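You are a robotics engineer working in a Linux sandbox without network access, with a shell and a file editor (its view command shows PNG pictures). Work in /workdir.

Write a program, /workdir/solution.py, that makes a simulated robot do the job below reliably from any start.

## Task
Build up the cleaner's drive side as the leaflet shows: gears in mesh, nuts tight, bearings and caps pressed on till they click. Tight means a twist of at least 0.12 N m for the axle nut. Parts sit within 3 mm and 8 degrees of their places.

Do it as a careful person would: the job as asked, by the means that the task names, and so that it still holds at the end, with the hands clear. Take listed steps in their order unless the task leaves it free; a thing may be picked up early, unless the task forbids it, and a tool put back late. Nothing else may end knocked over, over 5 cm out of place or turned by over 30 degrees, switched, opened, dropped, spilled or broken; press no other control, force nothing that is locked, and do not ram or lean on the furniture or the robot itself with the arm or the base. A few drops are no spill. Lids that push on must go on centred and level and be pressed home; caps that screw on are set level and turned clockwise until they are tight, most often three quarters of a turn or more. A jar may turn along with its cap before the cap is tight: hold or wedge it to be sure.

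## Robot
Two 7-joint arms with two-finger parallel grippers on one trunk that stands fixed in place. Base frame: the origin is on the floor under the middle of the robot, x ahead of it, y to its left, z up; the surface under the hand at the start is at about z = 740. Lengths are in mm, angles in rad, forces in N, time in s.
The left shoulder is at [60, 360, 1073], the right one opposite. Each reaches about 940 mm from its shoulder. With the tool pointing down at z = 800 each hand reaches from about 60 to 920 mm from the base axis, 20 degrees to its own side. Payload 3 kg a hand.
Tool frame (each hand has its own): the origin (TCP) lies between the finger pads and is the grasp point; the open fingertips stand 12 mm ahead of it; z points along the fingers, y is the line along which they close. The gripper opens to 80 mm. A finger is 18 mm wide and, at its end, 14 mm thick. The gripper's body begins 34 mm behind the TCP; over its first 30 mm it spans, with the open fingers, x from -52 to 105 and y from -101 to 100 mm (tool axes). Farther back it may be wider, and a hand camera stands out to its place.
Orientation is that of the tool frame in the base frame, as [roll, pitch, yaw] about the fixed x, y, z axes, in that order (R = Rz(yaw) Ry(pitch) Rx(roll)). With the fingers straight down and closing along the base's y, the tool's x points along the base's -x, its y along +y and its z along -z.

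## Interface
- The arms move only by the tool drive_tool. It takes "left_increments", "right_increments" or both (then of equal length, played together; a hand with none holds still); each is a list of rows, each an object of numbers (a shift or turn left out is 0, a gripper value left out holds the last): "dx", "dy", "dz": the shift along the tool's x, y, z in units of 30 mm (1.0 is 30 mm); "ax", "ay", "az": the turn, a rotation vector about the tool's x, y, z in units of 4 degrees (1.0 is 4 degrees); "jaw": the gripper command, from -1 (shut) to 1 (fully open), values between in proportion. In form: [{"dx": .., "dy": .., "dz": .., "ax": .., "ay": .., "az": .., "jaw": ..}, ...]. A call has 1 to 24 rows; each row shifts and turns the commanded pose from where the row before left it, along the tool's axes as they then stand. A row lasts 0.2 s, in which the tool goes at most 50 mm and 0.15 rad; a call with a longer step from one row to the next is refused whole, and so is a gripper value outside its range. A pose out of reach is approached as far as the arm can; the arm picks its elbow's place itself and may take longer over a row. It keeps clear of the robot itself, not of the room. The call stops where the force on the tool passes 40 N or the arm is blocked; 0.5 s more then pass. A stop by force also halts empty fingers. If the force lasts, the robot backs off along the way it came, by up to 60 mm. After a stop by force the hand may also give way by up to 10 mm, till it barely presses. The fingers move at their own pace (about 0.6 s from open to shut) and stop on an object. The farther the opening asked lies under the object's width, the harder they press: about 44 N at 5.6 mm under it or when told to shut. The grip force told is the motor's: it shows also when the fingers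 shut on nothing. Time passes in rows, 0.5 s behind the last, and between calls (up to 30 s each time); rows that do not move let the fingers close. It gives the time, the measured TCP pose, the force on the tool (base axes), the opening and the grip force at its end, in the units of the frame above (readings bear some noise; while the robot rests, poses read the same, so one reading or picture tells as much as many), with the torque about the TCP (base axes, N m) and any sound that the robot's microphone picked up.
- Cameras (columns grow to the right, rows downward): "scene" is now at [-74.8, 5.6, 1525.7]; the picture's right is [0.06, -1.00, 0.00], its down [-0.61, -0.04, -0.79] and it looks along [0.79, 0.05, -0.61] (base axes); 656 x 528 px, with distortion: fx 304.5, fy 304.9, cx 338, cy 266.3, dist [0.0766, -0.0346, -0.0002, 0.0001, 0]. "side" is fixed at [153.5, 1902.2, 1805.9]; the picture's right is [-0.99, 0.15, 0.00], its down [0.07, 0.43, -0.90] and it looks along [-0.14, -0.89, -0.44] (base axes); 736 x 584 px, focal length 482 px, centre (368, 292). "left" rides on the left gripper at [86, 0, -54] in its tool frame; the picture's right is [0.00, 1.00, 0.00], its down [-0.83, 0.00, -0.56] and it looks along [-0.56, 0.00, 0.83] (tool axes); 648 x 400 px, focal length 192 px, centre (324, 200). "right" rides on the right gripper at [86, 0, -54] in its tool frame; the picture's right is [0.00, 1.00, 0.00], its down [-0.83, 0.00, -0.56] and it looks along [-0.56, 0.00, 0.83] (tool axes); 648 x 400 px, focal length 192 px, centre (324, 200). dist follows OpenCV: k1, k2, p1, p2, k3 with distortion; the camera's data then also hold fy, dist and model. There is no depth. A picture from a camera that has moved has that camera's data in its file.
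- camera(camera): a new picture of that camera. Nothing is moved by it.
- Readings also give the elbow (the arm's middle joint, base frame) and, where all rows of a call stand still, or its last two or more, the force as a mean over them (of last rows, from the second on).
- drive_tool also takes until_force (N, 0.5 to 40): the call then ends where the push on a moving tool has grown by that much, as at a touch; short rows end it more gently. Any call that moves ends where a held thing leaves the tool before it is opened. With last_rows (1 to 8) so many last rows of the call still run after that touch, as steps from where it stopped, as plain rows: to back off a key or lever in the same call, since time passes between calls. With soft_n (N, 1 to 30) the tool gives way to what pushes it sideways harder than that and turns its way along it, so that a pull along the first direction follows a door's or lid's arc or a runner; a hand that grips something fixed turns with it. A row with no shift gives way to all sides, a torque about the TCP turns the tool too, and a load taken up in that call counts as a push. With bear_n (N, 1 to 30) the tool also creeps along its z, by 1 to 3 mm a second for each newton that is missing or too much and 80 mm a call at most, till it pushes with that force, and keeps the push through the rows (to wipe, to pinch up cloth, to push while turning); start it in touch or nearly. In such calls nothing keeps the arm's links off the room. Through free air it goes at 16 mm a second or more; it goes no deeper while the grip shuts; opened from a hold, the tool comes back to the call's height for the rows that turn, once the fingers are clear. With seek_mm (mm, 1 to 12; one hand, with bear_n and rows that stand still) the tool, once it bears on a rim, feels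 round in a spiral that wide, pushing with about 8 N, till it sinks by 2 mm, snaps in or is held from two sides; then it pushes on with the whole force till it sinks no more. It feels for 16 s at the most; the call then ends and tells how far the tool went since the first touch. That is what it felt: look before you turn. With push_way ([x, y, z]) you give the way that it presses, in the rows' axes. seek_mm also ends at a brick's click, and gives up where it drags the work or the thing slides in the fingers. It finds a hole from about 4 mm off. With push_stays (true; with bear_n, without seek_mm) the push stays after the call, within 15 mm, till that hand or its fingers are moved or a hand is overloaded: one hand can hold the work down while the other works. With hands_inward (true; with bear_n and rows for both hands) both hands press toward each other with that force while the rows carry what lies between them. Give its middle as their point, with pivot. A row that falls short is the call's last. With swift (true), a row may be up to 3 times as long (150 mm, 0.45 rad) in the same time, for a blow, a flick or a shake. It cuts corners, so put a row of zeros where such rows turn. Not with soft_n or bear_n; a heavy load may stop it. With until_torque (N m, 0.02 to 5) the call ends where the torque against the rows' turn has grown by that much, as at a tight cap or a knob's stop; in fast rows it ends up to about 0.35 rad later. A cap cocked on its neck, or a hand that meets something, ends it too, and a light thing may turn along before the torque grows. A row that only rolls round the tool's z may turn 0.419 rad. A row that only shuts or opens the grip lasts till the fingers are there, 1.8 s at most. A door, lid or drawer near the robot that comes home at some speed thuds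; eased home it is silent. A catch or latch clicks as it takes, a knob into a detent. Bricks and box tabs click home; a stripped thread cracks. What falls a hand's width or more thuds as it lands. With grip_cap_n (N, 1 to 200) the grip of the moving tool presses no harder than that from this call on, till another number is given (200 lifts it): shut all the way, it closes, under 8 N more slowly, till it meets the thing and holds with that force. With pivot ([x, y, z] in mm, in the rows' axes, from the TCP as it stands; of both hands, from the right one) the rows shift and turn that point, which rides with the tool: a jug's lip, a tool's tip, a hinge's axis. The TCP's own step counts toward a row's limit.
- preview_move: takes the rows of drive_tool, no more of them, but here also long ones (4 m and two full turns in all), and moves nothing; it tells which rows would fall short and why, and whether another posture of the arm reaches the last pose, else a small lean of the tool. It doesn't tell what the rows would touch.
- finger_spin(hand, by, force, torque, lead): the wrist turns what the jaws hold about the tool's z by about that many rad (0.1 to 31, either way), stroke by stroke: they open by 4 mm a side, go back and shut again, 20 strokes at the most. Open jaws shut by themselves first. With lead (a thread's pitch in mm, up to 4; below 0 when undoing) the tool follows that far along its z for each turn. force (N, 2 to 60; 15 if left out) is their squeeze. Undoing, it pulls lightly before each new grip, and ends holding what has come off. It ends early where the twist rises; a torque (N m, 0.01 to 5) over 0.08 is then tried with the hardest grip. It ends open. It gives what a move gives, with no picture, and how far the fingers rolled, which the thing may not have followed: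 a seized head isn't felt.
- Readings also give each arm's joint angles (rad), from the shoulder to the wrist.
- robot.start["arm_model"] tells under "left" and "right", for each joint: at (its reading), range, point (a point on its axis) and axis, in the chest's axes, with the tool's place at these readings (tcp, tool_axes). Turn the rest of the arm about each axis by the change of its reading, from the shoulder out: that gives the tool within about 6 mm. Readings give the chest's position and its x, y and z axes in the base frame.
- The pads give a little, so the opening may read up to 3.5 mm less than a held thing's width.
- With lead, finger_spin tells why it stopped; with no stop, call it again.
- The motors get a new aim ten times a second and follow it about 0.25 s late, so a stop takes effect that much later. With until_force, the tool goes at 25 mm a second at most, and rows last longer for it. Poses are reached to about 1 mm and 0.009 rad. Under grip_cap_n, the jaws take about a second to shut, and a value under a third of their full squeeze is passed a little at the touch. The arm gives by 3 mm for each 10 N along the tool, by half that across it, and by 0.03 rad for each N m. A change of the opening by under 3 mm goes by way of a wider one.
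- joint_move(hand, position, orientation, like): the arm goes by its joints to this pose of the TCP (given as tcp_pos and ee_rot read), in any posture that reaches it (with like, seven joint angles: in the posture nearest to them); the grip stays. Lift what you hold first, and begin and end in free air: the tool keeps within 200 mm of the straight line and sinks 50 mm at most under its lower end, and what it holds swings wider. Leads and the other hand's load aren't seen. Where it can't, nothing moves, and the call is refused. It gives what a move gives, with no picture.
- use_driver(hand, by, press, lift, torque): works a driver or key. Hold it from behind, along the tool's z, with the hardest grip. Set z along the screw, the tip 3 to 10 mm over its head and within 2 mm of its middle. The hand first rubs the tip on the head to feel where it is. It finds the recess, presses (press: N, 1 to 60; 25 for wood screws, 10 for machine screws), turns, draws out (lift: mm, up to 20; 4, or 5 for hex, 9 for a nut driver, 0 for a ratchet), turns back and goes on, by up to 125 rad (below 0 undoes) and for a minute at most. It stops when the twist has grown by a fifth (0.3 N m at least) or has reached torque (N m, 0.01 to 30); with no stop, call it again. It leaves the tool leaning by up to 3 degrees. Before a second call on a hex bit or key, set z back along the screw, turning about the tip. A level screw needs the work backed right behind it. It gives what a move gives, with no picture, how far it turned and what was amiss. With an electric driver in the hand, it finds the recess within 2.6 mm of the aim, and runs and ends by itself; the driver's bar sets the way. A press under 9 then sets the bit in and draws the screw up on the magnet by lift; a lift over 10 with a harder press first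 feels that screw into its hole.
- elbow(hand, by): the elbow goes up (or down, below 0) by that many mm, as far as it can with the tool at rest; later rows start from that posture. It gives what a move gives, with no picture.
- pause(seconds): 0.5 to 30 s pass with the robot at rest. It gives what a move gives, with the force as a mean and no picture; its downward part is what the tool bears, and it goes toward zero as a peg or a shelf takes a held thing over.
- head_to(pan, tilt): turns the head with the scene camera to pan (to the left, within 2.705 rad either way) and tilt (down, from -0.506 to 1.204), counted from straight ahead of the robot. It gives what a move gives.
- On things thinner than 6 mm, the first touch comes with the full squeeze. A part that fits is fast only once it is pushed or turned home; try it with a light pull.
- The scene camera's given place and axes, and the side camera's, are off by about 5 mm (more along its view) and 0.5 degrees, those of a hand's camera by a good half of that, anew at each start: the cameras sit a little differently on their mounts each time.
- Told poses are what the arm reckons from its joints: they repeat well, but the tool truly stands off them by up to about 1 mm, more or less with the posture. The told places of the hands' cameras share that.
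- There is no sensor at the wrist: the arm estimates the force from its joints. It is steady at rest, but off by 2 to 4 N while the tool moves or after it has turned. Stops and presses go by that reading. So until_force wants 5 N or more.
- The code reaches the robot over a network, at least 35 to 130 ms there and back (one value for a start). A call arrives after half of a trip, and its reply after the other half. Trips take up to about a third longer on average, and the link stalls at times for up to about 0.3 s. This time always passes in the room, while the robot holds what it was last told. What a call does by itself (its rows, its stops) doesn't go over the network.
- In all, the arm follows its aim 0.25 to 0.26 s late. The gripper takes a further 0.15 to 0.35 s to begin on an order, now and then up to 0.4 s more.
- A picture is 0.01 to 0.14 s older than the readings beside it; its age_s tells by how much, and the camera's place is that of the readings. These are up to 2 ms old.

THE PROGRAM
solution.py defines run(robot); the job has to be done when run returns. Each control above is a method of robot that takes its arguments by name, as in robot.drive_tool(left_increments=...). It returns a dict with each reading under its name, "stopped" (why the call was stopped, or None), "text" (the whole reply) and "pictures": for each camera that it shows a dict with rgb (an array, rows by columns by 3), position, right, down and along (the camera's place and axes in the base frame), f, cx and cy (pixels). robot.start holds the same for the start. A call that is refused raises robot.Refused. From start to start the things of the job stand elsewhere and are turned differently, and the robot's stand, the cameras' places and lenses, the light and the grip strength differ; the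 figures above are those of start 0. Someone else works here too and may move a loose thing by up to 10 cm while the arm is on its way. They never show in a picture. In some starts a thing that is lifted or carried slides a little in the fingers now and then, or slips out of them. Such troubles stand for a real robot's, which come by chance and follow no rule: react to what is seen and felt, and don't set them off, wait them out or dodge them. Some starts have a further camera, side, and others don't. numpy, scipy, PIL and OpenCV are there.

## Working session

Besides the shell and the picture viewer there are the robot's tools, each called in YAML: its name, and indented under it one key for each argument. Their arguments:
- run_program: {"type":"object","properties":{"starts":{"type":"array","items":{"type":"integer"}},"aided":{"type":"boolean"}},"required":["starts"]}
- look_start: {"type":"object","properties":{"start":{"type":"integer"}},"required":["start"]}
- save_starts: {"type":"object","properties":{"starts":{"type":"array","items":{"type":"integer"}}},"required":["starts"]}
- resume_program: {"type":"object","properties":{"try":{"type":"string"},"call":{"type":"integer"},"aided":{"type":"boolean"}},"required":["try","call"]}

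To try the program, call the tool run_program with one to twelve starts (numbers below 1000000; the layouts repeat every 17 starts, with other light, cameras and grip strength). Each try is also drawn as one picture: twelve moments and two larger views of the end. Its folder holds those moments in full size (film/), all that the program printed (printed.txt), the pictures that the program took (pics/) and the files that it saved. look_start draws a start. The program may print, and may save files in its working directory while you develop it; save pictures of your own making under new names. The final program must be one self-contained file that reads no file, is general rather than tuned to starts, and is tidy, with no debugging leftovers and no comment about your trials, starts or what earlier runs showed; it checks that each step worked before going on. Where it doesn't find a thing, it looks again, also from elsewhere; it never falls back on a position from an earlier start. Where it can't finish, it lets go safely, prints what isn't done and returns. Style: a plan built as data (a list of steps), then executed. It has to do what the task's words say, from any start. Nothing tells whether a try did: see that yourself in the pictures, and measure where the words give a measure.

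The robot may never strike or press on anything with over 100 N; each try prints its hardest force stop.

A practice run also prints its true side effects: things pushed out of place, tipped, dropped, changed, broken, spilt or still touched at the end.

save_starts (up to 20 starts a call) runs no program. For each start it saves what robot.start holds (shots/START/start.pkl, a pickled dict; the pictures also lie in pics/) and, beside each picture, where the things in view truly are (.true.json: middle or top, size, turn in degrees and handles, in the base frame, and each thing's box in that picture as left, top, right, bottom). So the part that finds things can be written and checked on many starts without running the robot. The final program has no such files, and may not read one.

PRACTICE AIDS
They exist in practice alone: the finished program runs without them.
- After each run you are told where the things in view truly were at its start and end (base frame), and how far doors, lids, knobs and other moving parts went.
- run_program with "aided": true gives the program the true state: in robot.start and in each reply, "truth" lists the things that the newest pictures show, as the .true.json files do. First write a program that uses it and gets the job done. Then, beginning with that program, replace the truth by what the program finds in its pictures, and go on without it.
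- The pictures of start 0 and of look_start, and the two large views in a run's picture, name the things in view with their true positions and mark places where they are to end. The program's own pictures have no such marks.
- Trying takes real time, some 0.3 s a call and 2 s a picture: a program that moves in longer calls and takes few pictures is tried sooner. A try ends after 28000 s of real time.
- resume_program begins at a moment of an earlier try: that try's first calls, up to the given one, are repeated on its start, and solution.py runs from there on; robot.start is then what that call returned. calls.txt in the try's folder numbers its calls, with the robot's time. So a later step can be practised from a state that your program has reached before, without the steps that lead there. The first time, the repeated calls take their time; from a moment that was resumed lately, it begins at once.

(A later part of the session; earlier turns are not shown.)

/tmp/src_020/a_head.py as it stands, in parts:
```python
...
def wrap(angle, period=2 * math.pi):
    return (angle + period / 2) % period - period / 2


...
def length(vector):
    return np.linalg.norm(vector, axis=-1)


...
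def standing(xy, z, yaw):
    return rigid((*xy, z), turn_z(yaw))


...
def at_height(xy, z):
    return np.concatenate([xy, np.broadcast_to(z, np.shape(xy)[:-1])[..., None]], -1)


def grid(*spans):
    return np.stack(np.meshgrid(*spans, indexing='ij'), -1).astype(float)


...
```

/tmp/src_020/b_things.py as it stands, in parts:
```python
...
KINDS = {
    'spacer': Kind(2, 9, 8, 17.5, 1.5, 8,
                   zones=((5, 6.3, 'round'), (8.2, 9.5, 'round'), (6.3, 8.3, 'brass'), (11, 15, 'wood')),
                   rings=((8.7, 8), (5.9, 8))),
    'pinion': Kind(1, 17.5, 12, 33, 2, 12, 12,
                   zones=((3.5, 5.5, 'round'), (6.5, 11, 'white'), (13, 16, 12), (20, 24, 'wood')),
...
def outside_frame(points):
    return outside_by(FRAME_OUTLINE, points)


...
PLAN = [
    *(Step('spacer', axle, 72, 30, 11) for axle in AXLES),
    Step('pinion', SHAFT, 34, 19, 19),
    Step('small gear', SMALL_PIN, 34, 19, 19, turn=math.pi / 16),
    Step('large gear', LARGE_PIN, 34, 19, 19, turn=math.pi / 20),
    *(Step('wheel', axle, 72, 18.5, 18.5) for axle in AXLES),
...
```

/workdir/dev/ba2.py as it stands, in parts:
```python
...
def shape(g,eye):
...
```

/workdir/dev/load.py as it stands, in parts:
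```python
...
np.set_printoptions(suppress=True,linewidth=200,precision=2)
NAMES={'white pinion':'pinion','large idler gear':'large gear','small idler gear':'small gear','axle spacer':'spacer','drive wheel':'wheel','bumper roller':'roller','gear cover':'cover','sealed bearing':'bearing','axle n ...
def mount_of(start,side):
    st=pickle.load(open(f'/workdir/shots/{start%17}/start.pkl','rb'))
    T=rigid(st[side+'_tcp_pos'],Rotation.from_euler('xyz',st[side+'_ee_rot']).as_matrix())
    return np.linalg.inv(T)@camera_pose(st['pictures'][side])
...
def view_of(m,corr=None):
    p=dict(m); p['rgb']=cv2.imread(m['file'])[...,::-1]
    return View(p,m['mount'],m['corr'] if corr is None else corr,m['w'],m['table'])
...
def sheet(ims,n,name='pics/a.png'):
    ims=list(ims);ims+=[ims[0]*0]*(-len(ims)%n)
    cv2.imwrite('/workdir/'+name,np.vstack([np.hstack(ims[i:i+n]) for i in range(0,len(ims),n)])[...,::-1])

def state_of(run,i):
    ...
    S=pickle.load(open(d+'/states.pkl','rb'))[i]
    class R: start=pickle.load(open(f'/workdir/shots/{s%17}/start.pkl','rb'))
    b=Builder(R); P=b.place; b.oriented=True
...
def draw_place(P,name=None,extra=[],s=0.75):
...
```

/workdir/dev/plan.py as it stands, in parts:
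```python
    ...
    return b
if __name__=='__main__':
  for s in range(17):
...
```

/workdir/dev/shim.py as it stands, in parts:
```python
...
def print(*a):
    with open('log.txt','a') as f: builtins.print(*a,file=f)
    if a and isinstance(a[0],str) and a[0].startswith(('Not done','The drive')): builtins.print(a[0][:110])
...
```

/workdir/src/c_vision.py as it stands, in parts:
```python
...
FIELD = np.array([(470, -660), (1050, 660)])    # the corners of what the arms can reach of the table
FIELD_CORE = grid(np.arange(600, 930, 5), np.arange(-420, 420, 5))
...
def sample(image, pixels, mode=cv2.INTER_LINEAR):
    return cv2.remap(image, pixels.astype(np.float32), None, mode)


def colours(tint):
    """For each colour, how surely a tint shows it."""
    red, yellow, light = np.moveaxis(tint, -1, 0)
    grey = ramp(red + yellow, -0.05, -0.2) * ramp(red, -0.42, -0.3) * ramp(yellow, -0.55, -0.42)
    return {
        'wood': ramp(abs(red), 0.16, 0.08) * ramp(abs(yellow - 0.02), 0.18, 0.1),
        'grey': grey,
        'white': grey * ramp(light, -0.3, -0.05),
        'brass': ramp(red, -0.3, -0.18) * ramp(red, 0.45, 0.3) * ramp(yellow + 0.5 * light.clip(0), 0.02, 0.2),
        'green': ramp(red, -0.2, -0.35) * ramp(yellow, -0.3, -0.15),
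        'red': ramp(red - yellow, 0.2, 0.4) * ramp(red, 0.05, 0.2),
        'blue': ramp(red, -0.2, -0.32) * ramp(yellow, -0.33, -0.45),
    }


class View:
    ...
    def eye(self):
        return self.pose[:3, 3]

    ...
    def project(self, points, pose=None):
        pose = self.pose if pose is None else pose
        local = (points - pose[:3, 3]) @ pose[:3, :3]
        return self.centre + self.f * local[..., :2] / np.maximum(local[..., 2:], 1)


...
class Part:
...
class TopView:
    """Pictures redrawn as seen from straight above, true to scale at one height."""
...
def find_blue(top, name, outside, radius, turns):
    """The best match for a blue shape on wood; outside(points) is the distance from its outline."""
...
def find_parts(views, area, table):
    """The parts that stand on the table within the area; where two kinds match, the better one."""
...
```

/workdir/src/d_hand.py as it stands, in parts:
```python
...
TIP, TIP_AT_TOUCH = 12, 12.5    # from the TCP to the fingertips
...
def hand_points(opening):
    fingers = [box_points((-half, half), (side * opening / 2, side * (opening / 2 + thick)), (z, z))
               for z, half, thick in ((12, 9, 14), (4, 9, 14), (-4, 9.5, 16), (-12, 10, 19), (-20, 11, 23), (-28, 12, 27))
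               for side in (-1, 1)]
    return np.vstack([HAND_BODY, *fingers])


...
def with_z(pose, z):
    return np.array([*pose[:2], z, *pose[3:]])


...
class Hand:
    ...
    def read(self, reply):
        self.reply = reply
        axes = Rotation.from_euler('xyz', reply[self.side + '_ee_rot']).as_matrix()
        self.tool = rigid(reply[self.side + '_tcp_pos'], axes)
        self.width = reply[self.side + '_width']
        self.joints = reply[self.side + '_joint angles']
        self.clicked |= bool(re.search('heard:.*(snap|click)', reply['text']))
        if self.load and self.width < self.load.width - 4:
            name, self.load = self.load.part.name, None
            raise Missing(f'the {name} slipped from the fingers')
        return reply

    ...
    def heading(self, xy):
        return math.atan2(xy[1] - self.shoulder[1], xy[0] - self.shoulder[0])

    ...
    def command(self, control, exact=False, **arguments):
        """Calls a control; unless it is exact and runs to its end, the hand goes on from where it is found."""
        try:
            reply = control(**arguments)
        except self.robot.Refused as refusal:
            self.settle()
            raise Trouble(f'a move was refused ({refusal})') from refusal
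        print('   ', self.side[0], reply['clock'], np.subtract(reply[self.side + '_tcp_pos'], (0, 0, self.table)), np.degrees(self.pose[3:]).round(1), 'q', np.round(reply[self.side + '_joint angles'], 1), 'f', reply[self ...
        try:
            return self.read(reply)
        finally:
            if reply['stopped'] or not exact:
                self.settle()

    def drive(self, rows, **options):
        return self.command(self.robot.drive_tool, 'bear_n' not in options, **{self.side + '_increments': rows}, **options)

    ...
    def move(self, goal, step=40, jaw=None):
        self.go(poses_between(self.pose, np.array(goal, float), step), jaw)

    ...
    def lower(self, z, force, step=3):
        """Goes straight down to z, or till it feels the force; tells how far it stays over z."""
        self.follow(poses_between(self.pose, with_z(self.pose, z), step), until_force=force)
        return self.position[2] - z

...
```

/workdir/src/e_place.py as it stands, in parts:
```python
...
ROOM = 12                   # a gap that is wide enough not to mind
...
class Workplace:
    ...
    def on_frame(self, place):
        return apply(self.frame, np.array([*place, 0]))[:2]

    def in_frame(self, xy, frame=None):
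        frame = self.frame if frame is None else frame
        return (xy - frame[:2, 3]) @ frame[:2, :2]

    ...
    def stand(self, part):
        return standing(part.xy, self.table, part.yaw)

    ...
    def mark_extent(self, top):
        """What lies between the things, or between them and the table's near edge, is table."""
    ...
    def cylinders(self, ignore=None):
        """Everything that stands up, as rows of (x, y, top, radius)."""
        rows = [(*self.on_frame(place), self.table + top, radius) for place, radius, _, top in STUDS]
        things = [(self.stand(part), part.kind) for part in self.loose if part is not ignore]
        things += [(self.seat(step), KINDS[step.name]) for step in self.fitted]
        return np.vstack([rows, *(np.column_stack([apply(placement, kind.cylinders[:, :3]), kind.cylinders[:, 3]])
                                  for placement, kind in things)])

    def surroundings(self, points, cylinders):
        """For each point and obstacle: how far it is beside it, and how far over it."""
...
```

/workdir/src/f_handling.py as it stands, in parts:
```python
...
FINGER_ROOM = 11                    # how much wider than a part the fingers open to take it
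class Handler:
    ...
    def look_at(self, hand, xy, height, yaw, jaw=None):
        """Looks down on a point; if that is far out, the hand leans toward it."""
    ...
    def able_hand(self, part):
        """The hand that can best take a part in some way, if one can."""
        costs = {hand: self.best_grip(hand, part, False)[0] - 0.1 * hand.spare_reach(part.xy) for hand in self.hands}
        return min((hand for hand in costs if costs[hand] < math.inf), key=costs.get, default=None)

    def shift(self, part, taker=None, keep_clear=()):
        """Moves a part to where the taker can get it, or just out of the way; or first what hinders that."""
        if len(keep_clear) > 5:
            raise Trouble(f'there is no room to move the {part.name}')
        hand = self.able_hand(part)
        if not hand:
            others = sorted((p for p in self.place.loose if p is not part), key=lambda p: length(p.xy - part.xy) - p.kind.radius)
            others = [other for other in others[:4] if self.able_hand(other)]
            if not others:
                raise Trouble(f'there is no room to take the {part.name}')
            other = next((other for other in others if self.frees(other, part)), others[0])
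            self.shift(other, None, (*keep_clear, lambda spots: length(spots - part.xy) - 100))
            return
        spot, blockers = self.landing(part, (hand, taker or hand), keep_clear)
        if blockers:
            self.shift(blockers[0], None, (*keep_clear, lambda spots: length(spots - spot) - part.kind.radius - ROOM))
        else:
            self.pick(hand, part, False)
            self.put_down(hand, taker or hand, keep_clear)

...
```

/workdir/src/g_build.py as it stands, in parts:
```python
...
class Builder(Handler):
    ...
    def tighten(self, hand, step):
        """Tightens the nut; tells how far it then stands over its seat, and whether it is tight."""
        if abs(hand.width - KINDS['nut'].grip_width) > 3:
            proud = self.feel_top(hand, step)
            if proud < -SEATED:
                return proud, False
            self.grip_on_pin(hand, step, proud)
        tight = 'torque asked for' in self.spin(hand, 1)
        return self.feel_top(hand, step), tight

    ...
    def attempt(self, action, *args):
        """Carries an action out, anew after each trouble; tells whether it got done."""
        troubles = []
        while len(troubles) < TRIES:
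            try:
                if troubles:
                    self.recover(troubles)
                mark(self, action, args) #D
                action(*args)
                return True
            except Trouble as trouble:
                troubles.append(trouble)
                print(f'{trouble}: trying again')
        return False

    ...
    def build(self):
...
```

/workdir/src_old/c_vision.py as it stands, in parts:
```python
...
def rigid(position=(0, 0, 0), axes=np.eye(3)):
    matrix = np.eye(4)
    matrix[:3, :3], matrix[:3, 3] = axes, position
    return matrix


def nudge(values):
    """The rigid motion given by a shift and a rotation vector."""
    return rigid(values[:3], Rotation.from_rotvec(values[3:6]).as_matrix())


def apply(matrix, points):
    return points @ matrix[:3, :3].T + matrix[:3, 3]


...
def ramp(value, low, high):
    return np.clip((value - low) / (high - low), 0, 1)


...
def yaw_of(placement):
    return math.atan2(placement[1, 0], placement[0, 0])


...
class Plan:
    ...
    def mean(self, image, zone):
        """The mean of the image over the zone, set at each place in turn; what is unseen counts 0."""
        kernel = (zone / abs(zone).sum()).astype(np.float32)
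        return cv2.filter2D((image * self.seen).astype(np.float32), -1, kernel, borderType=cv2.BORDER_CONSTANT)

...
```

View /workdir/pics/a.png

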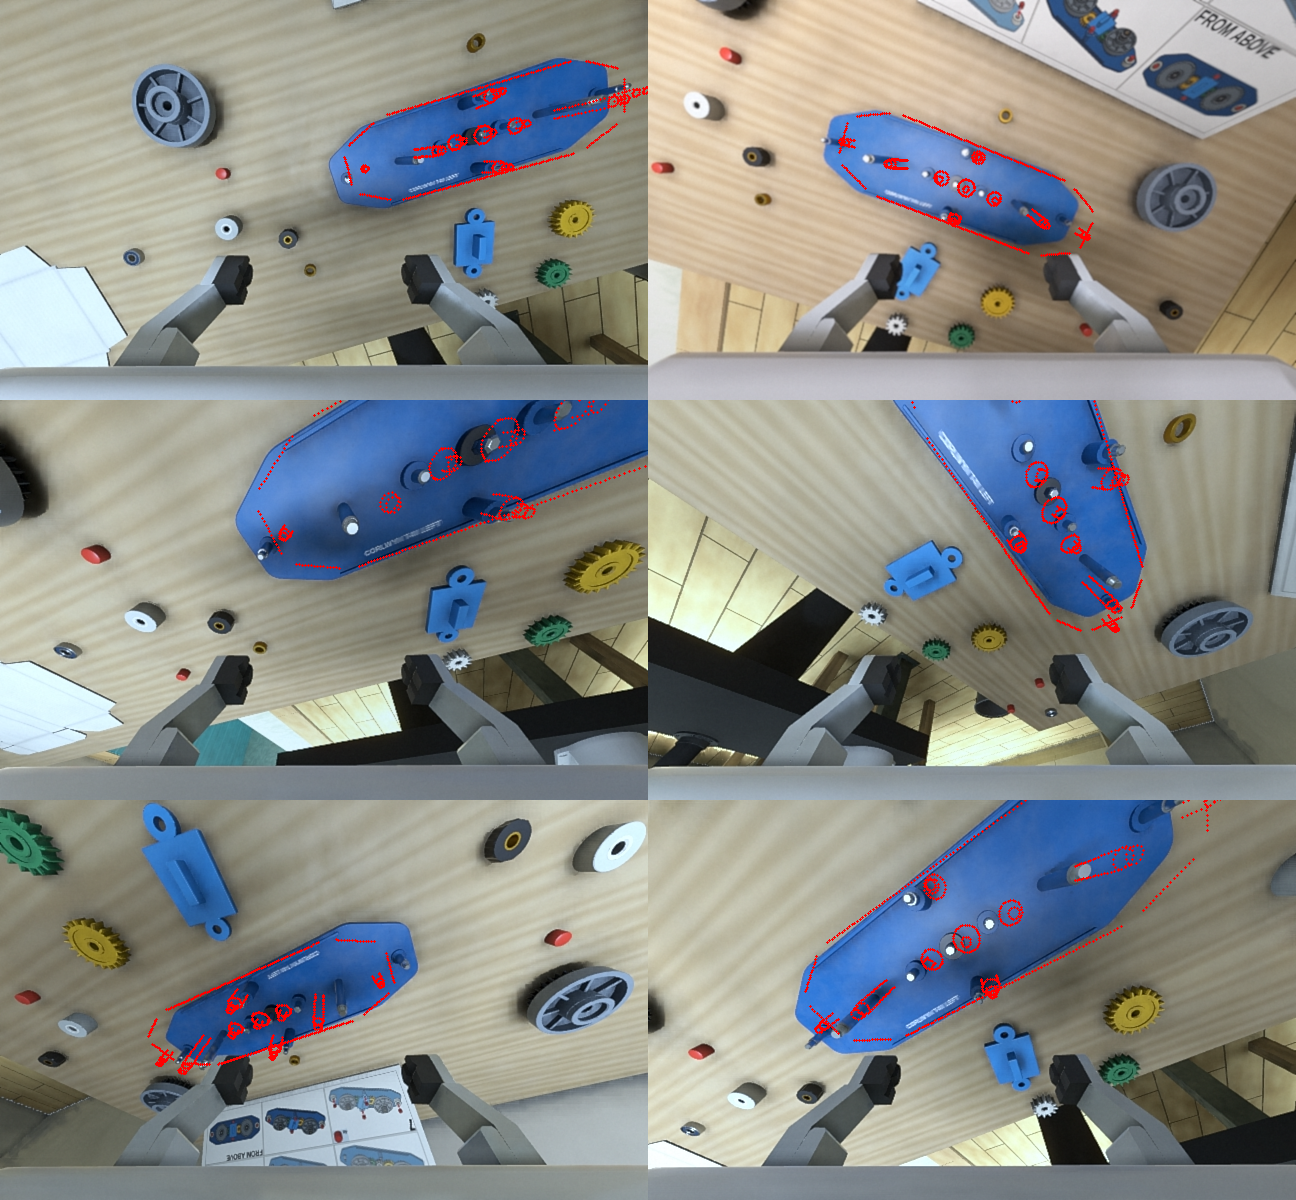

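```bash
cd /workdir && cat >> dev/load.py <<'E'

def load_run(run):
    d=glob.glob(f'/workdir/runs/{run}*')[0]
    M=pickle.load(open(d+'/pics.pkl','rb'))
    F=[f for f in sorted(glob.glob(d+'/pics/*.png'),key=lambda f:int(os.path.basename(f).split('_')[0])) if not os.path.basename(f).startswith('000')]
    for m,f in zip(M,F): m['file']=f
    return M[:len(F)]
def all_runs(*pats):
    return [os.path.basename(d) for p in pats for d in sorted(glob.glob(f'/workdir/runs/{p}*')) if os.path.exists(d+'/pics.pkl')]
E
cat > /tmp/p.py <<'E'
exec(open('/workdir/dev/load.py').read())
def refs(v):
    log=np.log(v.rgb+8); tint=np.dstack([log[...,0]-log[...,1],log[...,1]-log[...,2],log.mean(2)])
    px=v.project(at_height(FIELD_CORE,740)); seen=sample(tint,px)[sample(v.clear,px)>0.99]
    warm = seen[(seen[:, 0] > 0) & (seen[:, 0] < 0.35) & (seen[:, 1] < 0.6) & (seen[:, :2].sum(1) > 0.2)]
    w=seen[:,:2].sum(1); g=np.median(seen[w>=np.median(w)],0)
    near=seen[length(seen[:,:2]-g[:2])<0.15]
    return np.median(warm,0),np.median(near,0),len(warm)/len(seen),len(near)/len(seen),len(seen)
for run in all_runs('019','020','021'):
    M=load_run(run)[:70]
    for side in ('left','right'):
        R=[refs(view_of(m)) for m in M[::3] if m['side']==side]
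        if not R: continue
        o=np.array([r[0] for r in R]); n=np.array([r[1] for r in R])
        print(run[-8:],side[0],np.median(n,0)[:2],'old dev',abs(o-np.median(n,0))[:,:2].max().round(2),'new dev',abs(n-np.median(n,0))[:,:2].max().round(2),'min share old/new',round(min(r[2] for r in R),2),round(min(r[3] for r in R),2),min(r[4] for r in R))
E
python3 /tmp/p.py
```

```text
9_start0 l [0.15 0.27] old dev 0.01 new dev 0.01 min share old/new 0.66 0.66 4177
9_start0 r [0.17 0.28] old dev 0.01 new dev 0.01 min share old/new 0.52 0.51 69
_start11 l [0.14 0.25] old dev 0.01 new dev 0.01 min share old/new 0.58 0.58 2366
_start11 r [0.11 0.25] old dev 0.01 new dev 0.01 min share old/new 0.51 0.5 4311
_start13 l [0.16 0.22] old dev 0.01 new dev 0.01 min share old/new 0.5 0.5 2688
_start13 r [0.18 0.26] old dev 0.01 new dev 0.01 min share old/new 0.54 0.53 4895
9_start5 l [0.09 0.23] old dev 0.01 new dev 0.01 min share old/new 0.52 0.52 2772
9_start5 r [0.12 0.23] old dev 0.03 new dev 0.03 min share old/new 0.74 0.74 1294
9_start6 l [0.1  0.14] old dev 0.01 new dev 0.01 min share old/new 0.44 0.55 2679
9_start6 r [0.11 0.15] old dev 0.02 new dev 0.02 min share old/new 0.54 0.59 3724
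9_start7 l [0.1  0.18] old dev 0.02 new dev 0.02 min share old/new 0.45 0.47 2876
9_start7 r [0.1  0.18] old dev 0.02 new dev 0.02 min share old/new 0.62 0.63 3061
start103 l [0.13 0.25] old dev 0.01 new dev 0.01 min share old/new 0.65 0.64 3691
start103 r [0.15 0.25] old dev 0.02 new dev 0.02 min share old/new 0.49 0.49 1750
start104 l [0.16 0.26] old dev 0.01 new dev 0.01 min share old/new 0.7 0.7 2253
start104 r [0.14 0.27] old dev 0.02 new dev 0.02 min share old/new 0.63 0.61 2458
start105 l [0.21 0.32] old dev 0.01 new dev 0.01 min share old/new 0.64 0.63 4188
start105 r [0.2  0.33] old dev 0.01 new dev 0.01 min share old/new 0.47 0.46 2195
start106 l [0.16 0.25] old dev 0.0 new dev 0.0 min share old/new 0.83 0.82 4174
start106 r [0.13 0.23] old dev 0.0 new dev 0.0 min share old/new 0.7 0.7 8745
start110 l [0.15 0.29] old dev 0.01 new dev 0.01 min share old/new 0.6 0.6 4154
start110 r [0.17 0.29] old dev 0.01 new dev 0.01 min share old/new 0.66 0.65 4443
start111 l [0.17 0.27] old dev 0.02 new dev 0.02 min share old/new 0.56 0.53 3197
start111 r [0.12 0.23] old dev 0.03 new dev 0.03 min share old/new 0.51 0.52 3167
start112 l [0.17 0.25] old dev 0.01 new dev 0.01 min share old/new 0.53 0.51 3736
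start112 r [0.18 0.27] old dev 0.02 new dev 0.02 min share old/new 0.6 0.59 1621
start114 l [0.13 0.21] old dev 0.01 new dev 0.01 min share old/new 0.65 0.65 3708
start114 r [0.13 0.19] old dev 0.01 new dev 0.01 min share old/new 0.51 0.51 3863
start116 l [0.19 0.26] old dev 0.01 new dev 0.01 min share old/new 0.59 0.57 3765
start116 r [0.18 0.27] old dev 0.01 new dev 0.01 min share old/new 0.49 0.48 4114
start117 l [0.08 0.15] old dev 0.01 new dev 0.01 min share old/new 0.54 0.64 3166
start117 r [0.09 0.15] old dev 0.03 new dev 0.03 min share old/new 0.44 0.49 2222
start200 l [0.15 0.23] old dev 0.01 new dev 0.01 min share old/new 0.7 0.69 3747
start200 r [0.16 0.26] old dev 0.01 new dev 0.01 min share old/new 0.73 0.72 3694
start201 l [0.12 0.25] old dev 0.01 new dev 0.01 min share old/new 0.7 0.7 3694
start201 r [0.13 0.25] old dev 0.01 new dev 0.01 min share old/new 0.59 0.59 4616
start202 l [0.01 0.1 ] old dev 0.17 new dev 0.02 min share old/new 0.0 0.65 4084
start202 r [0.11 0.15] old dev 0.01 new dev 0.01 min share old/new 0.63 0.66 4603
start203 l [0.12 0.23] old dev 0.01 new dev 0.01 min share old/new 0.61 0.61 4181
start203 r [0.1  0.22] old dev 0.01 new dev 0.01 min share old/new 0.68 0.68 4612
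start204 l [0.14 0.25] old dev 0.01 new dev 0.01 min share old/new 0.66 0.66 4211
start204 r [0.13 0.25] old dev 0.02 new dev 0.02 min share old/new 0.53 0.53 3205
start208 l [0.1 0.2] old dev 0.01 new dev 0.01 min share old/new 0.69 0.7 3826
start208 r [0.13 0.23] old dev 0.02 new dev 0.02 min share old/new 0.65 0.65 4594
start209 l [0.13 0.24] old dev 0.01 new dev 0.01 min share old/new 0.72 0.72 3687
start209 r [0.14 0.24] old dev 0.01 new dev 0.01 min share old/new 0.73 0.73 4171
start212 l [0.12 0.19] old dev 0.01 new dev 0.01 min share old/new 0.66 0.66 3689
start212 r [0.09 0.15] old dev 0.01 new dev 0.01 min share old/new 0.57 0.68 3699
```

```bash
cd /workdir && python3 - <<'E'
def sub(f,a,b):
    s=open('src/'+f).read(); assert s.count(a)==1,(f,a,s.count(a)); open('src/'+f,'w').write(s.replace(a,b))
sub('c_vision.py','''        warm = seen[(seen[:, 0] > 0) & (seen[:, 0] < 0.35) & (seen[:, 1] < 0.6) & (seen[:, :2].sum(1) > 0.2)]
        self.tint = tint - np.median(warm if len(warm) else tint.reshape(-1, 3), 0)
''','''        self.tint = tint - wood_tint(seen if len(seen) > 50 else tint[::4, ::4].reshape(-1, 3))
''')
sub('c_vision.py','''def colours(tint):''','''def wood_tint(tints):
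    """The commonest of the warmer tints."""
    warmth = tints[:, :2].sum(1)
    apart = length(tints[:, :2] - np.median(tints[warmth >= np.median(warmth), :2], 0))
    return np.median(tints[apart < apart.min() + 0.15], 0)


def colours(tint):''')
E
cat > /tmp/p.py <<'E'
exec(open('/workdir/dev/load.py').read())
_p=print
for run in all_runs('021','020_start11'):
    M=load_run(run); V=[view_of(m) for m in M[:8]]
    f=find_blue(TopView(V, FIELD, 751, 4), 'frame', outside_frame, 185, 60)
    P=[p for p in find_parts(V,FIELD,740)]
    cnt={k:sum(p.name==k for p in P)-KINDS[k].count for k in KINDS}
    _p(run,f.xy,round(float(f.score),2),{k:v for k,v in cnt.items() if v},[(p.name,round(float(p.score),2)) for p in sorted(P,key=lambda p:p.score)[:3]])
E
python3 /tmp/p.py
cat > dev/fake.py <<'E'
# offline kinematic stand-in: tests planning, row limits and path clearance on truth or random layouts
exec(open('/workdir/dev/load.py').read())
import json,builtins,random,traceback
LOG=[]
def print(*a): LOG.append(' '.join(map(str,a)))
def extra(r): return ''
def keep(*a): pass
def mark(b,action,args): LOG.append('== '+action.__name__+' '+' '.join(map(str,args)))
class World(Workplace): pass
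class Robot:
    class Refused(Exception): pass
    def __init__(s,start,W):
        s.start=start; s.W=W; s.clock=0; s.calls=0; s.hits=[]; s.carry=[]
        s.T={h:rigid(start[h+'_tcp_pos'],Rotation.from_euler('xyz',start[h+'_ee_rot']).as_matrix()) for h in('left','right')}
        s.w={'left':80.,'right':80.}; s.held={'left':None,'right':None}; s.B=None
    def reply(s,stopped=None,text=''):
        r=dict(clock=s.clock,stopped=stopped,text=text)
        for H in s.B.hands:
            h=H.side; T=s.T[h]; y=T[:3,1]
            yaw=H.pose[3]+wrap(math.atan2(-y[0],y[1])-H.pose[3])
            r.update({h+'_tcp_pos':T[:3,3].tolist(),h+'_ee_rot':Rotation.from_matrix(T[:3,:3]).as_euler('xyz').tolist(),h+'_width':s.w[h],
              h+'_joint angles':[0,0,0,0,0,0,H.sign*(yaw-H.heading(T[:3,3]))],h+'_wrist_force':[0,0,0]})
        return r
    def check(s,h,T,H):
        pts=hand_points(s.w[h])
        if s.held[h] and s.held[h][0]!='frame': pts=np.vstack([pts,apply(s.held[h][1],s.held[h][0].kind.hull)])
        P=apply(T,pts); g=np.maximum(*s.W.surroundings(P,s.W.cylinders())).min()
        g=min(g,P[:,2].min()-s.W.table)
        if g<0: s.hits.append((round(g,1),LOG[-1][:90]))
    def drive_tool(s,left_increments=None,right_increments=None,**o):
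        h,rows=('left',left_increments) if left_increments else ('right',right_increments)
        H=[x for x in s.B.hands if x.side==h][0]; W=s.W; s.calls+=1
        assert 1<=len(rows)<=24
        for i,r in enumerate(rows):
            v=np.array([r.get(k,0) for k in('dx','dy','dz','ax','ay','az')])
            if length(v[:3])*30>50 or math.radians(length(v[3:])*4)>0.15: raise AssertionError('row too long %d %s'%(i,v))
        for r in rows:
            v=np.array([r.get(k,0) for k in('dx','dy','dz','ax','ay','az')]); s.clock+=0.2
            if 'jaw' in r:
                w=(r['jaw']+1)*40; assert -1<=r['jaw']<=1
                if s.held[h] and w>s.w[h]:
                    part,rel=s.held[h]; s.held[h]=None
                    if part!='frame':
                        M=s.T[h]@rel; part.xy,part.yaw=M[:2,3],yaw_of(M)
                        st=[x for x in PLAN if x.name==part.name and x not in W.fitted and length(W.on_frame(x.place)-part.xy)<3]
                        if st: W.fitted.append(st[0])
                        else:
                            W.loose.append(part)
                            if abs(M[2,3]-W.table)>2 or not(520+part.kind.radius*.7<part.xy[0]): s.hits.append(('bad put',part.name,M[:3,3]))
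                    s.w[h]=w
                elif not s.held[h]:
                    p=s.T[h][:3,3]; near=[q for q in W.loose if length(q.xy-p[:2])<8 and p[2]-W.table<q.kind.height+12]
                    if w<1 and near:
                        q=near[0]; W.loose.remove(q); s.held[h]=(q,np.linalg.inv(s.T[h])@W.stand(q)); s.w[h]=q.kind.grip_width
                    elif w<1 and p[2]-W.table<45 and outside_frame(W.in_frame(p[:2]))<0 and not W.fitted:
                        s.held[h]=('frame',np.linalg.inv(s.T[h])@W.frame); s.w[h]-=FINGER_ROOM
                    else: s.w[h]=w
            for k in range(2):
                s.T[h]=s.T[h]@nudge(np.append(v[:3]*15,np.radians(v[3:]*2))) if k==0 else T0@nudge(np.append(v[:3]*30,np.radians(v[3:]*4)))
                if k==0: T0=s.T[h]@np.linalg.inv(nudge(np.append(v[:3]*15,np.radians(v[3:]*2))))
                if s.held[h] and s.held[h][0]=='frame': W.frame=s.T[h]@s.held[h][1]; W.frame=standing(W.frame[:2,3],W.table,yaw_of(W.frame))
                elif not o and length(v[:2])>0.05 and len(rows)>3: s.check(h,s.T[h],H)
            if s.held[h] and s.held[h][0]!='frame' and len(rows)>6 and not o: s.carry.append((s.T[h]@s.held[h][1])[2,3]-W.table)
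            if 'until_force' in o and not s.held[h] and s.w[h]<14:
                p=s.T[h][:3,3]; tops=[W.table]+[W.table+x.seat+KINDS[x.name].height for x in W.fitted if length(W.on_frame(x.place)-p[:2])<4]
                if p[2]<max(tops)+TIP_AT_TOUCH: s.T[h][2,3]=max(tops)+TIP_AT_TOUCH; return s.reply('touch')
        s.clock+=0.7
        return s.reply(text='heard: snap' if 'bear_n' in o else '')
    def finger_spin(s,hand,**k):
        s.drive_tool(**{hand+'_increments':[{'jaw':-0.1}]}); return s.reply('torque asked for')
class FB(Builder):
    def __init__(s,R):
        super().__init__(R); s.R=R; R.B=s
        for h in s.hands: h.look=lambda:None
    def copy(s,p): return Part(p.name,p.xy.copy(),p.yaw,1)
    def take_stock(s,views):
        P,W=s.place,s.R.W; P.loose=[s.copy(p) for p in W.loose]; P.back=W.back
        if not s.oriented:
            top=type('T',(),{})(); top.xy=grid(np.arange(470,1050,4),np.arange(-660,660,4)); top.tint=np.zeros((*top.xy.shape[:2],3))+(top.xy[...,:1]<521)*0.1
            P.mark_extent(top)
    def seek_frame(s,views): s.place.frame=s.R.W.frame.copy()
    def fit_frame(s,hand,view): s.place.frame=s.R.W.frame.copy()
    def examine(s,hand,part,yaw):
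        s.look_at(hand,part.xy,part.kind.face,yaw); return part
    def see_spacer(s,hand,step):
        hand.move(with_z(hand.pose, s.place.table + step.entry + TIP + 12), 20, 60); return 0,True
def fit_camera(views,frame): return np.zeros(6),frame,0.8 if abs(wrap(yaw_of(frame)-yaw_of(CUR.frame)))<1 else 0.5
def fit_fingers(v): return 0
class _V:
    tool=told=np.eye(4)
def sag_of(*a): return 0
def world(s):
    W=World(); T={}
    for f in glob.glob(f'/workdir/shots/{s%17}/pics/*.true.json'):
        for t in json.load(open(f))['things']: T[(t['name'],tuple(t['centre']))]=t
    for t in T.values():
        n=NAMES[t['name']];y=math.radians(t['yaw'])
        if n=='frame': W.frame=standing(t['centre'][:2],740,y)
        else: W.loose.append(Part(n,np.array(t['centre'][:2]),y+(math.pi/2 if n=='cover' else 0),1))
    rnd=np.random.default_rng(s); y0=W.frame[1,3]
    if s>=17:
        y0=rnd.uniform(-105,65); W.loose=[]
        W.frame=standing((rnd.uniform(735,860),y0),740,math.radians(rnd.choice([-90,-90,-90,90,180,0],p=[.3,.2,.2,.2,.05,.05])+rnd.uniform(-8,8)))
    for n in ['wheel','cover']+list(KINDS):
        while sum(p.name==n for p in W.loose)<KINDS[n].count:
            r=KINDS[n].radius; xy=np.array([rnd.uniform(530+r,min(955,990-r) if n=='wheel' else 935),y0+rnd.uniform(-440,470)])
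            if max(length(xy-(60,g*360)) for g in(1,-1))<5000 and min(length(xy-(60,g*360)) for g in(1,-1))<900 and outside_frame(W.in_frame(xy))>r+22 and all(length(xy-p.xy)>r+p.kind.radius+22 for p in W.loose):
                W.loose.append(Part(n,xy,rnd.uniform(-3,3),1))
    ys=np.arange(-660,660,4.); xs=np.where(abs(ys-y0+30)<230,975,1050.)
    for x,y,_,r in W.cylinders(): xs=np.where(abs(ys-y)<r+30,np.maximum(xs,x+r+ROOM),xs)
    W.back=ys,xs
    return W
def one(s):
    global CUR
    LOG.clear(); CUR=W=world(s); R=Robot(pickle.load(open(f'/workdir/shots/{s%17}/start.pkl','rb')),W); b=FB(R); t=time.time()
    for h in b.hands: h.look=_V
    try: b.build()
    except Exception: LOG.append(traceback.format_exc()[-600:])
    tr=[l for l in LOG if 'trying again' in l]
    builtins.print(s,LOG[-1][:600 if 'File' in LOG[-1] else 50],'picks',sum(l.startswith('  pick') for l in LOG),'t',round(R.clock),'carry',np.percentile(R.carry or [0],[25,50,75]).round(),'hits',len(R.hits),sorted(R.hits,key=str)[-1:],sorted(set(t[:-14] for t in tr)),round(time.time()-t),flush=True)
    return b
if __name__=='__main__':
    for s in eval(sys.argv[1]): one(s)
E
(timeout 550 python3 dev/fake.py 'range(0,17,2)' > /tmp/f1.txt 2>&1 &  timeout 550 python3 dev/fake.py 'range(1,17,2)' > /tmp/f2.txt 2>&1; wait); cat /tmp/f1.txt /tmp/f2.txt | cut -c1-700
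```

```text
021_start200 [770.  16.] 0.83 {} [('roller', 0.43), ('nut', 0.56), ('bearing', 0.64)]
021_start201 [766. -40.] 0.81 {} [('nut', 0.61), ('wheel', 0.62), ('bearing', 0.71)]
021_start202 [794. -84.] 0.83 {'cover': -1} [('bearing', 0.56), ('wheel', 0.57), ('wheel', 0.62)]
021_start203 [770.  60.] 0.79 {} [('wheel', 0.42), ('nut', 0.54), ('roller', 0.54)]
021_start204 [ 782. -104.] 0.84 {} [('roller', 0.51), ('wheel', 0.56), ('wheel', 0.57)]
021_start208 [838. -68.] 0.89 {} [('bearing', 0.67), ('wheel', 0.68), ('nut', 0.69)]
021_start209 [854.  12.] 0.86 {} [('spacer', 0.68), ('nut', 0.69), ('wheel', 0.69)]
021_start212 [774.  56.] 0.83 {} [('nut', 0.6), ('wheel', 0.67), ('wheel', 0.78)]
020_start110 [774.  56.] 0.81 {} [('nut', 0.57), ('wheel', 0.65), ('nut', 0.69)]
020_start111 [798.  16.] 0.9 {} [('wheel', 0.56), ('nut', 0.58), ('wheel', 0.6)]
020_start112 [770.  56.] 0.76 {} [('wheel', 0.41), ('wheel', 0.47), ('nut', 0.61)]
020_start114 [822. -40.] 0.86 {'bearing': 1, 'nut': -1} [('bearing', 0.48), ('wheel', 0.55), ('bearing', 0.58)]
020_start116 [766. -44.] 0.82 {} [('wheel', 0.61), ('nut', 0.65), ('wheel', 0.69)]
020_start117 [794. -80.] 0.86 {} [('wheel', 0.56), ('bearing', 0.58), ('bearing', 0.67)]
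0 The drive side is built up. picks 25 t 820 carry [25. 49. 82.] hits 0 [] [] 15
2 The drive side is built up. picks 22 t 787 carry [25. 61. 84.] hits 0 [] [] 15
4 The drive side is built up. picks 21 t 754 carry [25. 61. 84.] hits 0 [] [] 14
6 Not done: cap at (5, 42); cap at (5, -42) picks 95 t 2175 carry [25. 54. 84.] hits 0 [] ['the cap could not be brought within reach'] 87
8 The drive side is built up. picks 24 t 824 carry [25. 51. 82.] hits 0 [] [] 18
10 The drive side is built up. picks 22 t 791 carry [25. 60. 84.] hits 0 [] [] 19
12 The drive side is built up. picks 25 t 854 carry [25. 51. 84.] hits 0 [] [] 21
14 The drive side is built up. picks 24 t 840 carry [25. 59. 84.] hits 0 [] [] 21
16 The drive side is built up. picks 22 t 797 carry [25. 61. 84.] hits 0 [] [] 19
1 The drive side is built up. picks 25 t 827 carry [25. 51. 82.] hits 0 [] [] 16
3 The drive side is built up. picks 24 t 799 carry [25. 52. 84.] hits 0 [] [] 20
5 The drive side is built up. picks 28 t 948 carry [25. 45. 82.] hits 0 [] [] 27
7 The drive side is built up. picks 23 t 809 carry [25. 61. 84.] hits 0 [] [] 21
9 The drive side is built up. picks 24 t 855 carry [25. 49. 84.] hits 0 [] [] 22
11 Not done: cap at (5, -42) picks 36 t 1338 carry [25. 51. 84.] hits 0 [] ['there is no room to take the cap'] 51
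13 The drive side is built up. picks 24 t 845 carry [25. 61. 84.] hits 0 [] [] 18
15 The drive side is built up. picks 23 t 790 carry [25. 56. 84.] hits 0 [] [] 16
```

```bash
cd /workdir && cat > /tmp/p.py <<'E'
import sys; sys.argv=['x','[]']
exec(open('/workdir/dev/fake.py').read())
ims=[]
for s in (6,11):
    b=one(s); ims.append(draw_place(b.place))
    i=[k for k,l in enumerate(LOG) if 'trying' in l][0]
    builtins.print('\n'.join([l for l in LOG[:i+1] if not l.startswith('    ')][-9:]))
sheet(ims,1)
M=load_run('021_start202'); V=[view_of(m) for m in M[:8]]
top=TopView(V,FIELD,748,2); c=find_blue(top,'cover',outside_cover,54,24); builtins.print(c)
i,j=np.unravel_index(length(top.xy-(642,-68)).argmin(),top.seen.shape); builtins.print(top.tint[i-8,j],top.tint[i+8,j+5],top.seen[i-25:i+25,j-15:j+15].mean(),top.colours['blue'][i-12:i+12,j-10:j+10].mean())
E
python3 /tmp/p.py
```

```text
6 Not done: cap at (5, 42); cap at (5, -42) picks 95 t 2175 carry [25. 54. 84.] hits 0 [] ['the cap could not be brought within reach'] 82
  pick cap left [560. 350.] -168.8 cost 0.0
  gripped [-0.  -0.  14.5] 15.5
  pick cap left [560. 350.] -168.8 cost 0.0
  gripped [-0.  -0.  14.5] 15.5
  pick cap left [560. 350.] -168.8 cost 0.0
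  gripped [-0.   0.  14.5] 15.5
  pick cap left [560. 350.] -168.8 cost 0.0
  gripped [ 0.  -0.  14.5] 15.5
the cap could not be brought within reach: trying again
11 Not done: cap at (5, -42) picks 36 t 1338 carry [25. 51. 84.] hits 0 [] ['there is no room to take the cap'] 41
  station cap at (5, 42) 87.96575937780456 [641.31 -53.58 801.5    0.59   0.  ]
  station cap at (5, 42) 82.9897857167542 [641.31 -53.58 801.5    0.59   0.  ]
  sag 0
  lined up [ 0. -0.]
  fed 0.0
  felt 0.0
  proud 0.0 True
== do cap at (5, -42)
there is no room to take the cap: trying again
Part(name='cover', xy=array([ 796., -240.]), yaw=np.float64(0.0), score=np.float32(0.53078866))
[-0.4  -0.41  0.06] [-0.36 -0.35  0.25] 1.0 0.27082494
```

View /workdir/pics/a.png

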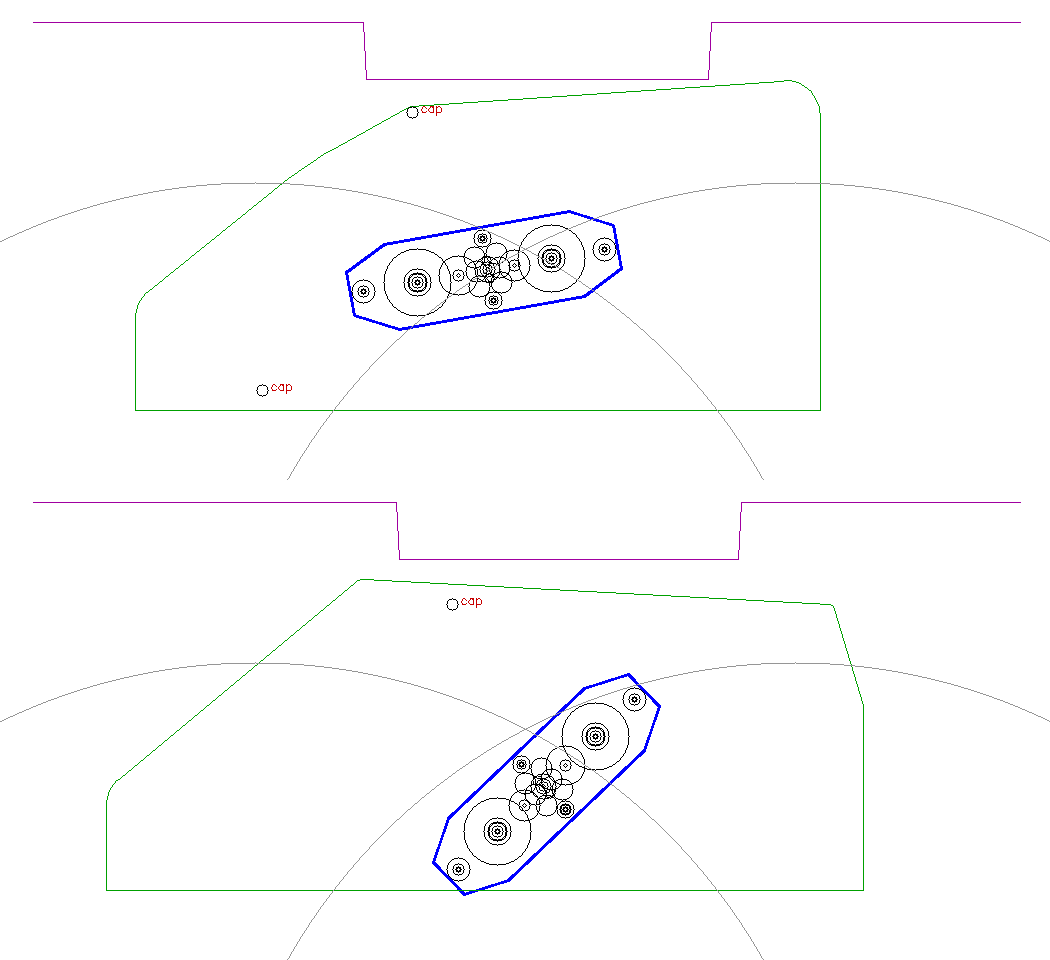

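```bash
cd /workdir && cat > /tmp/p.py <<'E'
exec(open('/workdir/dev/load.py').read())
_p=print
np.set_printoptions(precision=2)
for run in all_runs('019','020','021'):
    M=load_run(run); V=[view_of(m) for m in M[:8]]
    S=[s for s in pickle.load(open(f'/workdir/runs/{run}/states.pkl','rb')) if s['loose']]
    if not S: continue
    S=S[0]; out=[]
    def med(xy,z,r0,r1):
        top=TopView(V,np.array([xy-50,xy+50]),740+z); d=length(top.xy-xy); return np.median(top.tint[(d>r0)&(d<r1)],0)[:2]
    L=S['loose']+([('cover',np.array([642,-68.]),0,0)] if '202' in run else [])
    def first(n): return [p[1] for p in L if p[0]==n][:1]
    _p(run[-8:],'frame',med(S['frame'][:2,3],11,15,45),*[f'{n} {med(xy,z,a,b)}' for n,z,a,b in (('cover',8,8,22),('wheel',33,20,44),('roller',18,7,14),('nut',15,7,12),('cap',12,0,6),('small gear',12,7,15),('large gear',12,7,19)) for xy in first(n)])
E
python3 /tmp/p.py | sed 's/small gear/sg/; s/large gear/lg/; s/0\././g; s/  */ /g'
```

```text
9_start0 frame [-.4 -.55] cover [-.48 -.53] wheel [-.15 -.27] roller [-.13 -.21] nut [-.06 -.13] cap [ .63 -.11] sg [-.42 -.02] lg [.08 .77]
_start11 frame [-.46 -.57] cover [-.53 -.54] wheel [-.17 -.29] roller [-.13 -.21] nut [-.03 -.07] cap [ .57 -.09] sg [-.65 .08] lg [.07 .75]
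_start13 frame [-.45 -.57] cover [-.6 -.55] wheel [-.19 -.3 ] roller [-.13 -.21] nut [-.08 -.17] cap [ .56 -.15] sg [-.53 .02] lg [.02 .18]
9_start5 frame [-.54 -.61] cover [-.51 -.53] wheel [-.17 -.27] roller [-.14 -.22] nut [-.08 -.15] cap [ .66 -.12] sg [-.58 .03] lg [.09 .77]
9_start6 frame [-.46 -.57] cover [-.62 -.55] wheel [-.17 -.28] roller [-.13 -.19] nut [-.01 -.04] cap [ .43 -.04] sg [-.69 .1 ] lg [.02 .21]
9_start7 frame [-.38 -.55] cover [-.52 -.54] wheel [-.18 -.28] roller [-.13 -.17] nut [-.13 -.25] cap [ .62 -.14] sg [-.53 -.02] lg [.09 .58]
start103 frame [-.38 -.52] cover [-.42 -.49] wheel [-.16 -.28] roller [-.14 -.22] nut [-.1 -.18] cap [ .64 -.09] sg [-.42 -.04] lg [.06 .52]
start104 frame [-.36 -.53] cover [-.6 -.58] wheel [-.17 -.28] roller [-.14 -.22] nut [-.1 -.2] cap [ .66 -.12] sg [-.61 .05] lg [.03 .28]
start105 frame [-.47 -.59] cover [-.47 -.53] wheel [-.17 -.29] roller [-.13 -.21] nut [-. -.05] cap [ .54 -.16] sg [-.46 . ] lg [.07 .8 ]
start110 frame [-.47 -.57] cover [-.6 -.58] wheel [-.18 -.29] roller [-.14 -.18] nut [-.07 -.14] cap [ .56 -.13] sg [-.61 .07] lg [.05 .39]
start111 frame [-.46 -.58] cover [-.6 -.57] wheel [-.18 -.29] roller [-.14 -.22] nut [-.1 -.19] cap [ .55 -.11] sg [-.4 -.02] lg [.08 .81]
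start112 frame [-.44 -.56] cover [-.61 -.58] wheel [-.18 -.28] roller [-.14 -.21] nut [-.04 -.09] cap [ .66 -.11] sg [-.5 -. ] lg [.01 .21]
start114 frame [-.35 -.49] cover [-.39 -.47] wheel [-.15 -.26] roller [-.13 -.21] nut [-.08 -.15] cap [ .56 -.11] sg [-.49 . ] lg [.08 .82]
start116 frame [-.38 -.54] cover [-.7 -.6] wheel [-.16 -.28] roller [-.14 -.22] nut [-.09 -.21] cap [ .56 -.07] sg [-.66 .09] lg [.06 .52]
start117 frame [-.35 -.49] cover [-.38 -.44] wheel [-.19 -.3 ] roller [-.14 -.2 ] nut [-.1 -.2] cap [ .64 -.06] sg [-.64 .1 ] lg [.08 .68]
start200 frame [-.44 -.56] cover [-.59 -.56] wheel [-.17 -.29] roller [-.14 -.21] nut [-.1 -.2] cap [ .56 -.13] sg [-.5 .01] lg [-.07 .12]
start201 frame [-.39 -.53] cover [-.72 -.59] wheel [-.17 -.27] roller [-.13 -.21] nut [-.1 -.21] cap [ .57 -.14] sg [-.66 .09] lg [.06 .49]
start202 frame [-.37 -.5 ] cover [-.35 -.36] wheel [-.15 -.27] roller [-.13 -.19] nut [-.08 -.17] cap [ .64 -.1 ] sg [-.67 .11] lg [.07 .69]
start203 frame [-.53 -.6 ] cover [-.65 -.6 ] wheel [-.19 -.28] roller [-.15 -.22] nut [-.09 -.2 ] cap [ .8 -.05] sg [-.6 .06] lg [.08 .58]
start204 frame [-.47 -.58] cover [-.55 -.55] wheel [-.17 -.28] roller [-.14 -.22] nut [-.06 -.15] cap [ .7 -.09] sg [-.53 .01] lg [.08 .82]
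start208 frame [-.44 -.56] cover [-.56 -.55] wheel [-.17 -.28] roller [-.15 -.22] nut [-.06 -.14] cap [ .63 -.14] sg [-.56 .04] lg [.05 .46]
start209 frame [-.51 -.6 ] cover [-.47 -.51] wheel [-.17 -.28] roller [-.14 -.22] nut [-.1 -.22] cap [ .63 -.14] sg [-.53 .01] lg [.09 .75]
start212 frame [-.44 -.55] cover [-.55 -.5 ] wheel [-.17 -.28] roller [-.13 -.2 ] nut [-.1 -.2] cap [ .6 -.15] sg [-.6 .05] lg [-.01 .24]
```

```bash
cd /workdir && python3 - <<'E'
def sub(f,a,b):
    s=open(f).read(); assert s.count(a)==1,(f,a,s.count(a)); open(f,'w').write(s.replace(a,b))
sub('src/c_vision.py',"ramp(red, -0.2, -0.32) * ramp(yellow, -0.33, -0.45)","ramp(red, -0.21, -0.3) * ramp(yellow, -0.2, -0.32)")
sub('src/f_handling.py',"""            others = sorted((p for p in self.place.loose if p is not part), key=lambda p: length(p.xy - part.xy) - p.kind.radius)
            others = [other for other in others[:4] if self.able_hand(other)]
""","""            gaps = {p: length(p.xy - part.xy) - p.kind.radius for p in self.place.loose if p is not part}
            others = [other for other in sorted(gaps, key=gaps.get)[:4] if gaps[other] < 110 and self.able_hand(other)]
""")
sub('src/f_handling.py',"length(spots - part.xy) - 100))","length(spots - part.xy) - 110))")
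sub('dev/fake.py',"    if s>=17:\n","""    if s<17:
        for run in all_runs('019','020','021'):
            if int(run.split('start')[1])%17==s:
                for S in pickle.load(open(f'/workdir/runs/{run}/states.pkl','rb')):
                    if len(S['loose'])>=17 and length(S['frame'][:2,3]-W.frame[:2,3])<8:
                        caps=[Part(*p) for p in S['loose'] if p[0]=='cap'][:4]
                        if len(caps)==4: W.loose=[p for p in W.loose if p.name!='cap']+caps; W.real=S['back']; break
    if s>=17:
""")
sub('dev/fake.py',"    W.back=ys,xs\n","    W.back=getattr(W,'real',(ys,xs))\n")
sub('dev/fake.py',"for g in(1,-1))<900 and","for g in(1,-1))<(895 if n=='wheel' else 875) and")
sub('dev/fake.py',"builtins.print(s,LOG","builtins.print(s,'R' if hasattr(W,'real') else '',LOG")
E
(timeout 570 python3 dev/fake.py 'range(0,50,2)' > /tmp/f1.txt 2>&1 &  timeout 570 python3 dev/fake.py 'range(1,50,2)' > /tmp/f2.txt 2>&1; wait); cat /tmp/f1.txt /tmp/f2.txt | sed 's/The drive side is built up./OK/; s/carry \[[^]]*\]//; s/hits 0 \[\] \[\]//' | sort -n | cut -c1-300 | tr '\n' ';'
```

```text
0 R OK picks 24 t 805   16;1 R OK picks 25 t 820   14;2 R OK picks 23 t 802   16;3 R OK picks 24 t 807   16;4 R OK picks 21 t 756   11;5 R OK picks 27 t 935   23;6 R OK picks 23 t 813   18;7 R OK picks 21 t 763   17;8 R OK picks 26 t 872   21;9 R OK picks 21 t 780   17;10 R OK picks 22 t 782   17;11 R OK picks 21 t 774   15;12 R OK picks 25 t 848   18;13 R OK picks 21 t 777   15;14 R OK picks 25 t 854   21;15 R OK picks 23 t 787   17;16 R OK picks 23 t 824   17;17  OK picks 23 t 822   19;18  OK picks 25 t 852   18;19  OK picks 24 t 847   16;20  OK picks 26 t 854   16;21  OK picks 25 t 854   17;22  OK picks 23 t 833   14;23  OK picks 25 t 862   16;24  OK picks 22 t 782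   16;25  OK picks 25 t 838   13;26  OK picks 21 t 777   15;27  OK picks 26 t 882   17;28  OK picks 24 t 821   17;29  OK picks 27 t 880   18;30  OK picks 24 t 856   17;31  OK picks 23 t 833   12;32  OK picks 23 t 818   16;33  OK picks 22 t 825   14;34  OK picks 22 t 784   11;35  OK picks 25 t 858   19;36  OK picks 26 t 841   17;37  OK picks 24 t 818   18;38  OK picks 25 t 874   18;39  OK picks 24 t 842   14;40  OK picks 25 t 870   17;41  OK picks 27 t 871   23;42  OK picks 24 t 828   17;43  OK picks 24 t 839   17;44  OK picks 25 t 852   18;45  OK picks 24 t 848   16;46  OK picks 23 t 853   21;47  OK picks 30 t 951   19;48  OK picks 28 t 902   24;49  OK picks 26 t 871   18;
```

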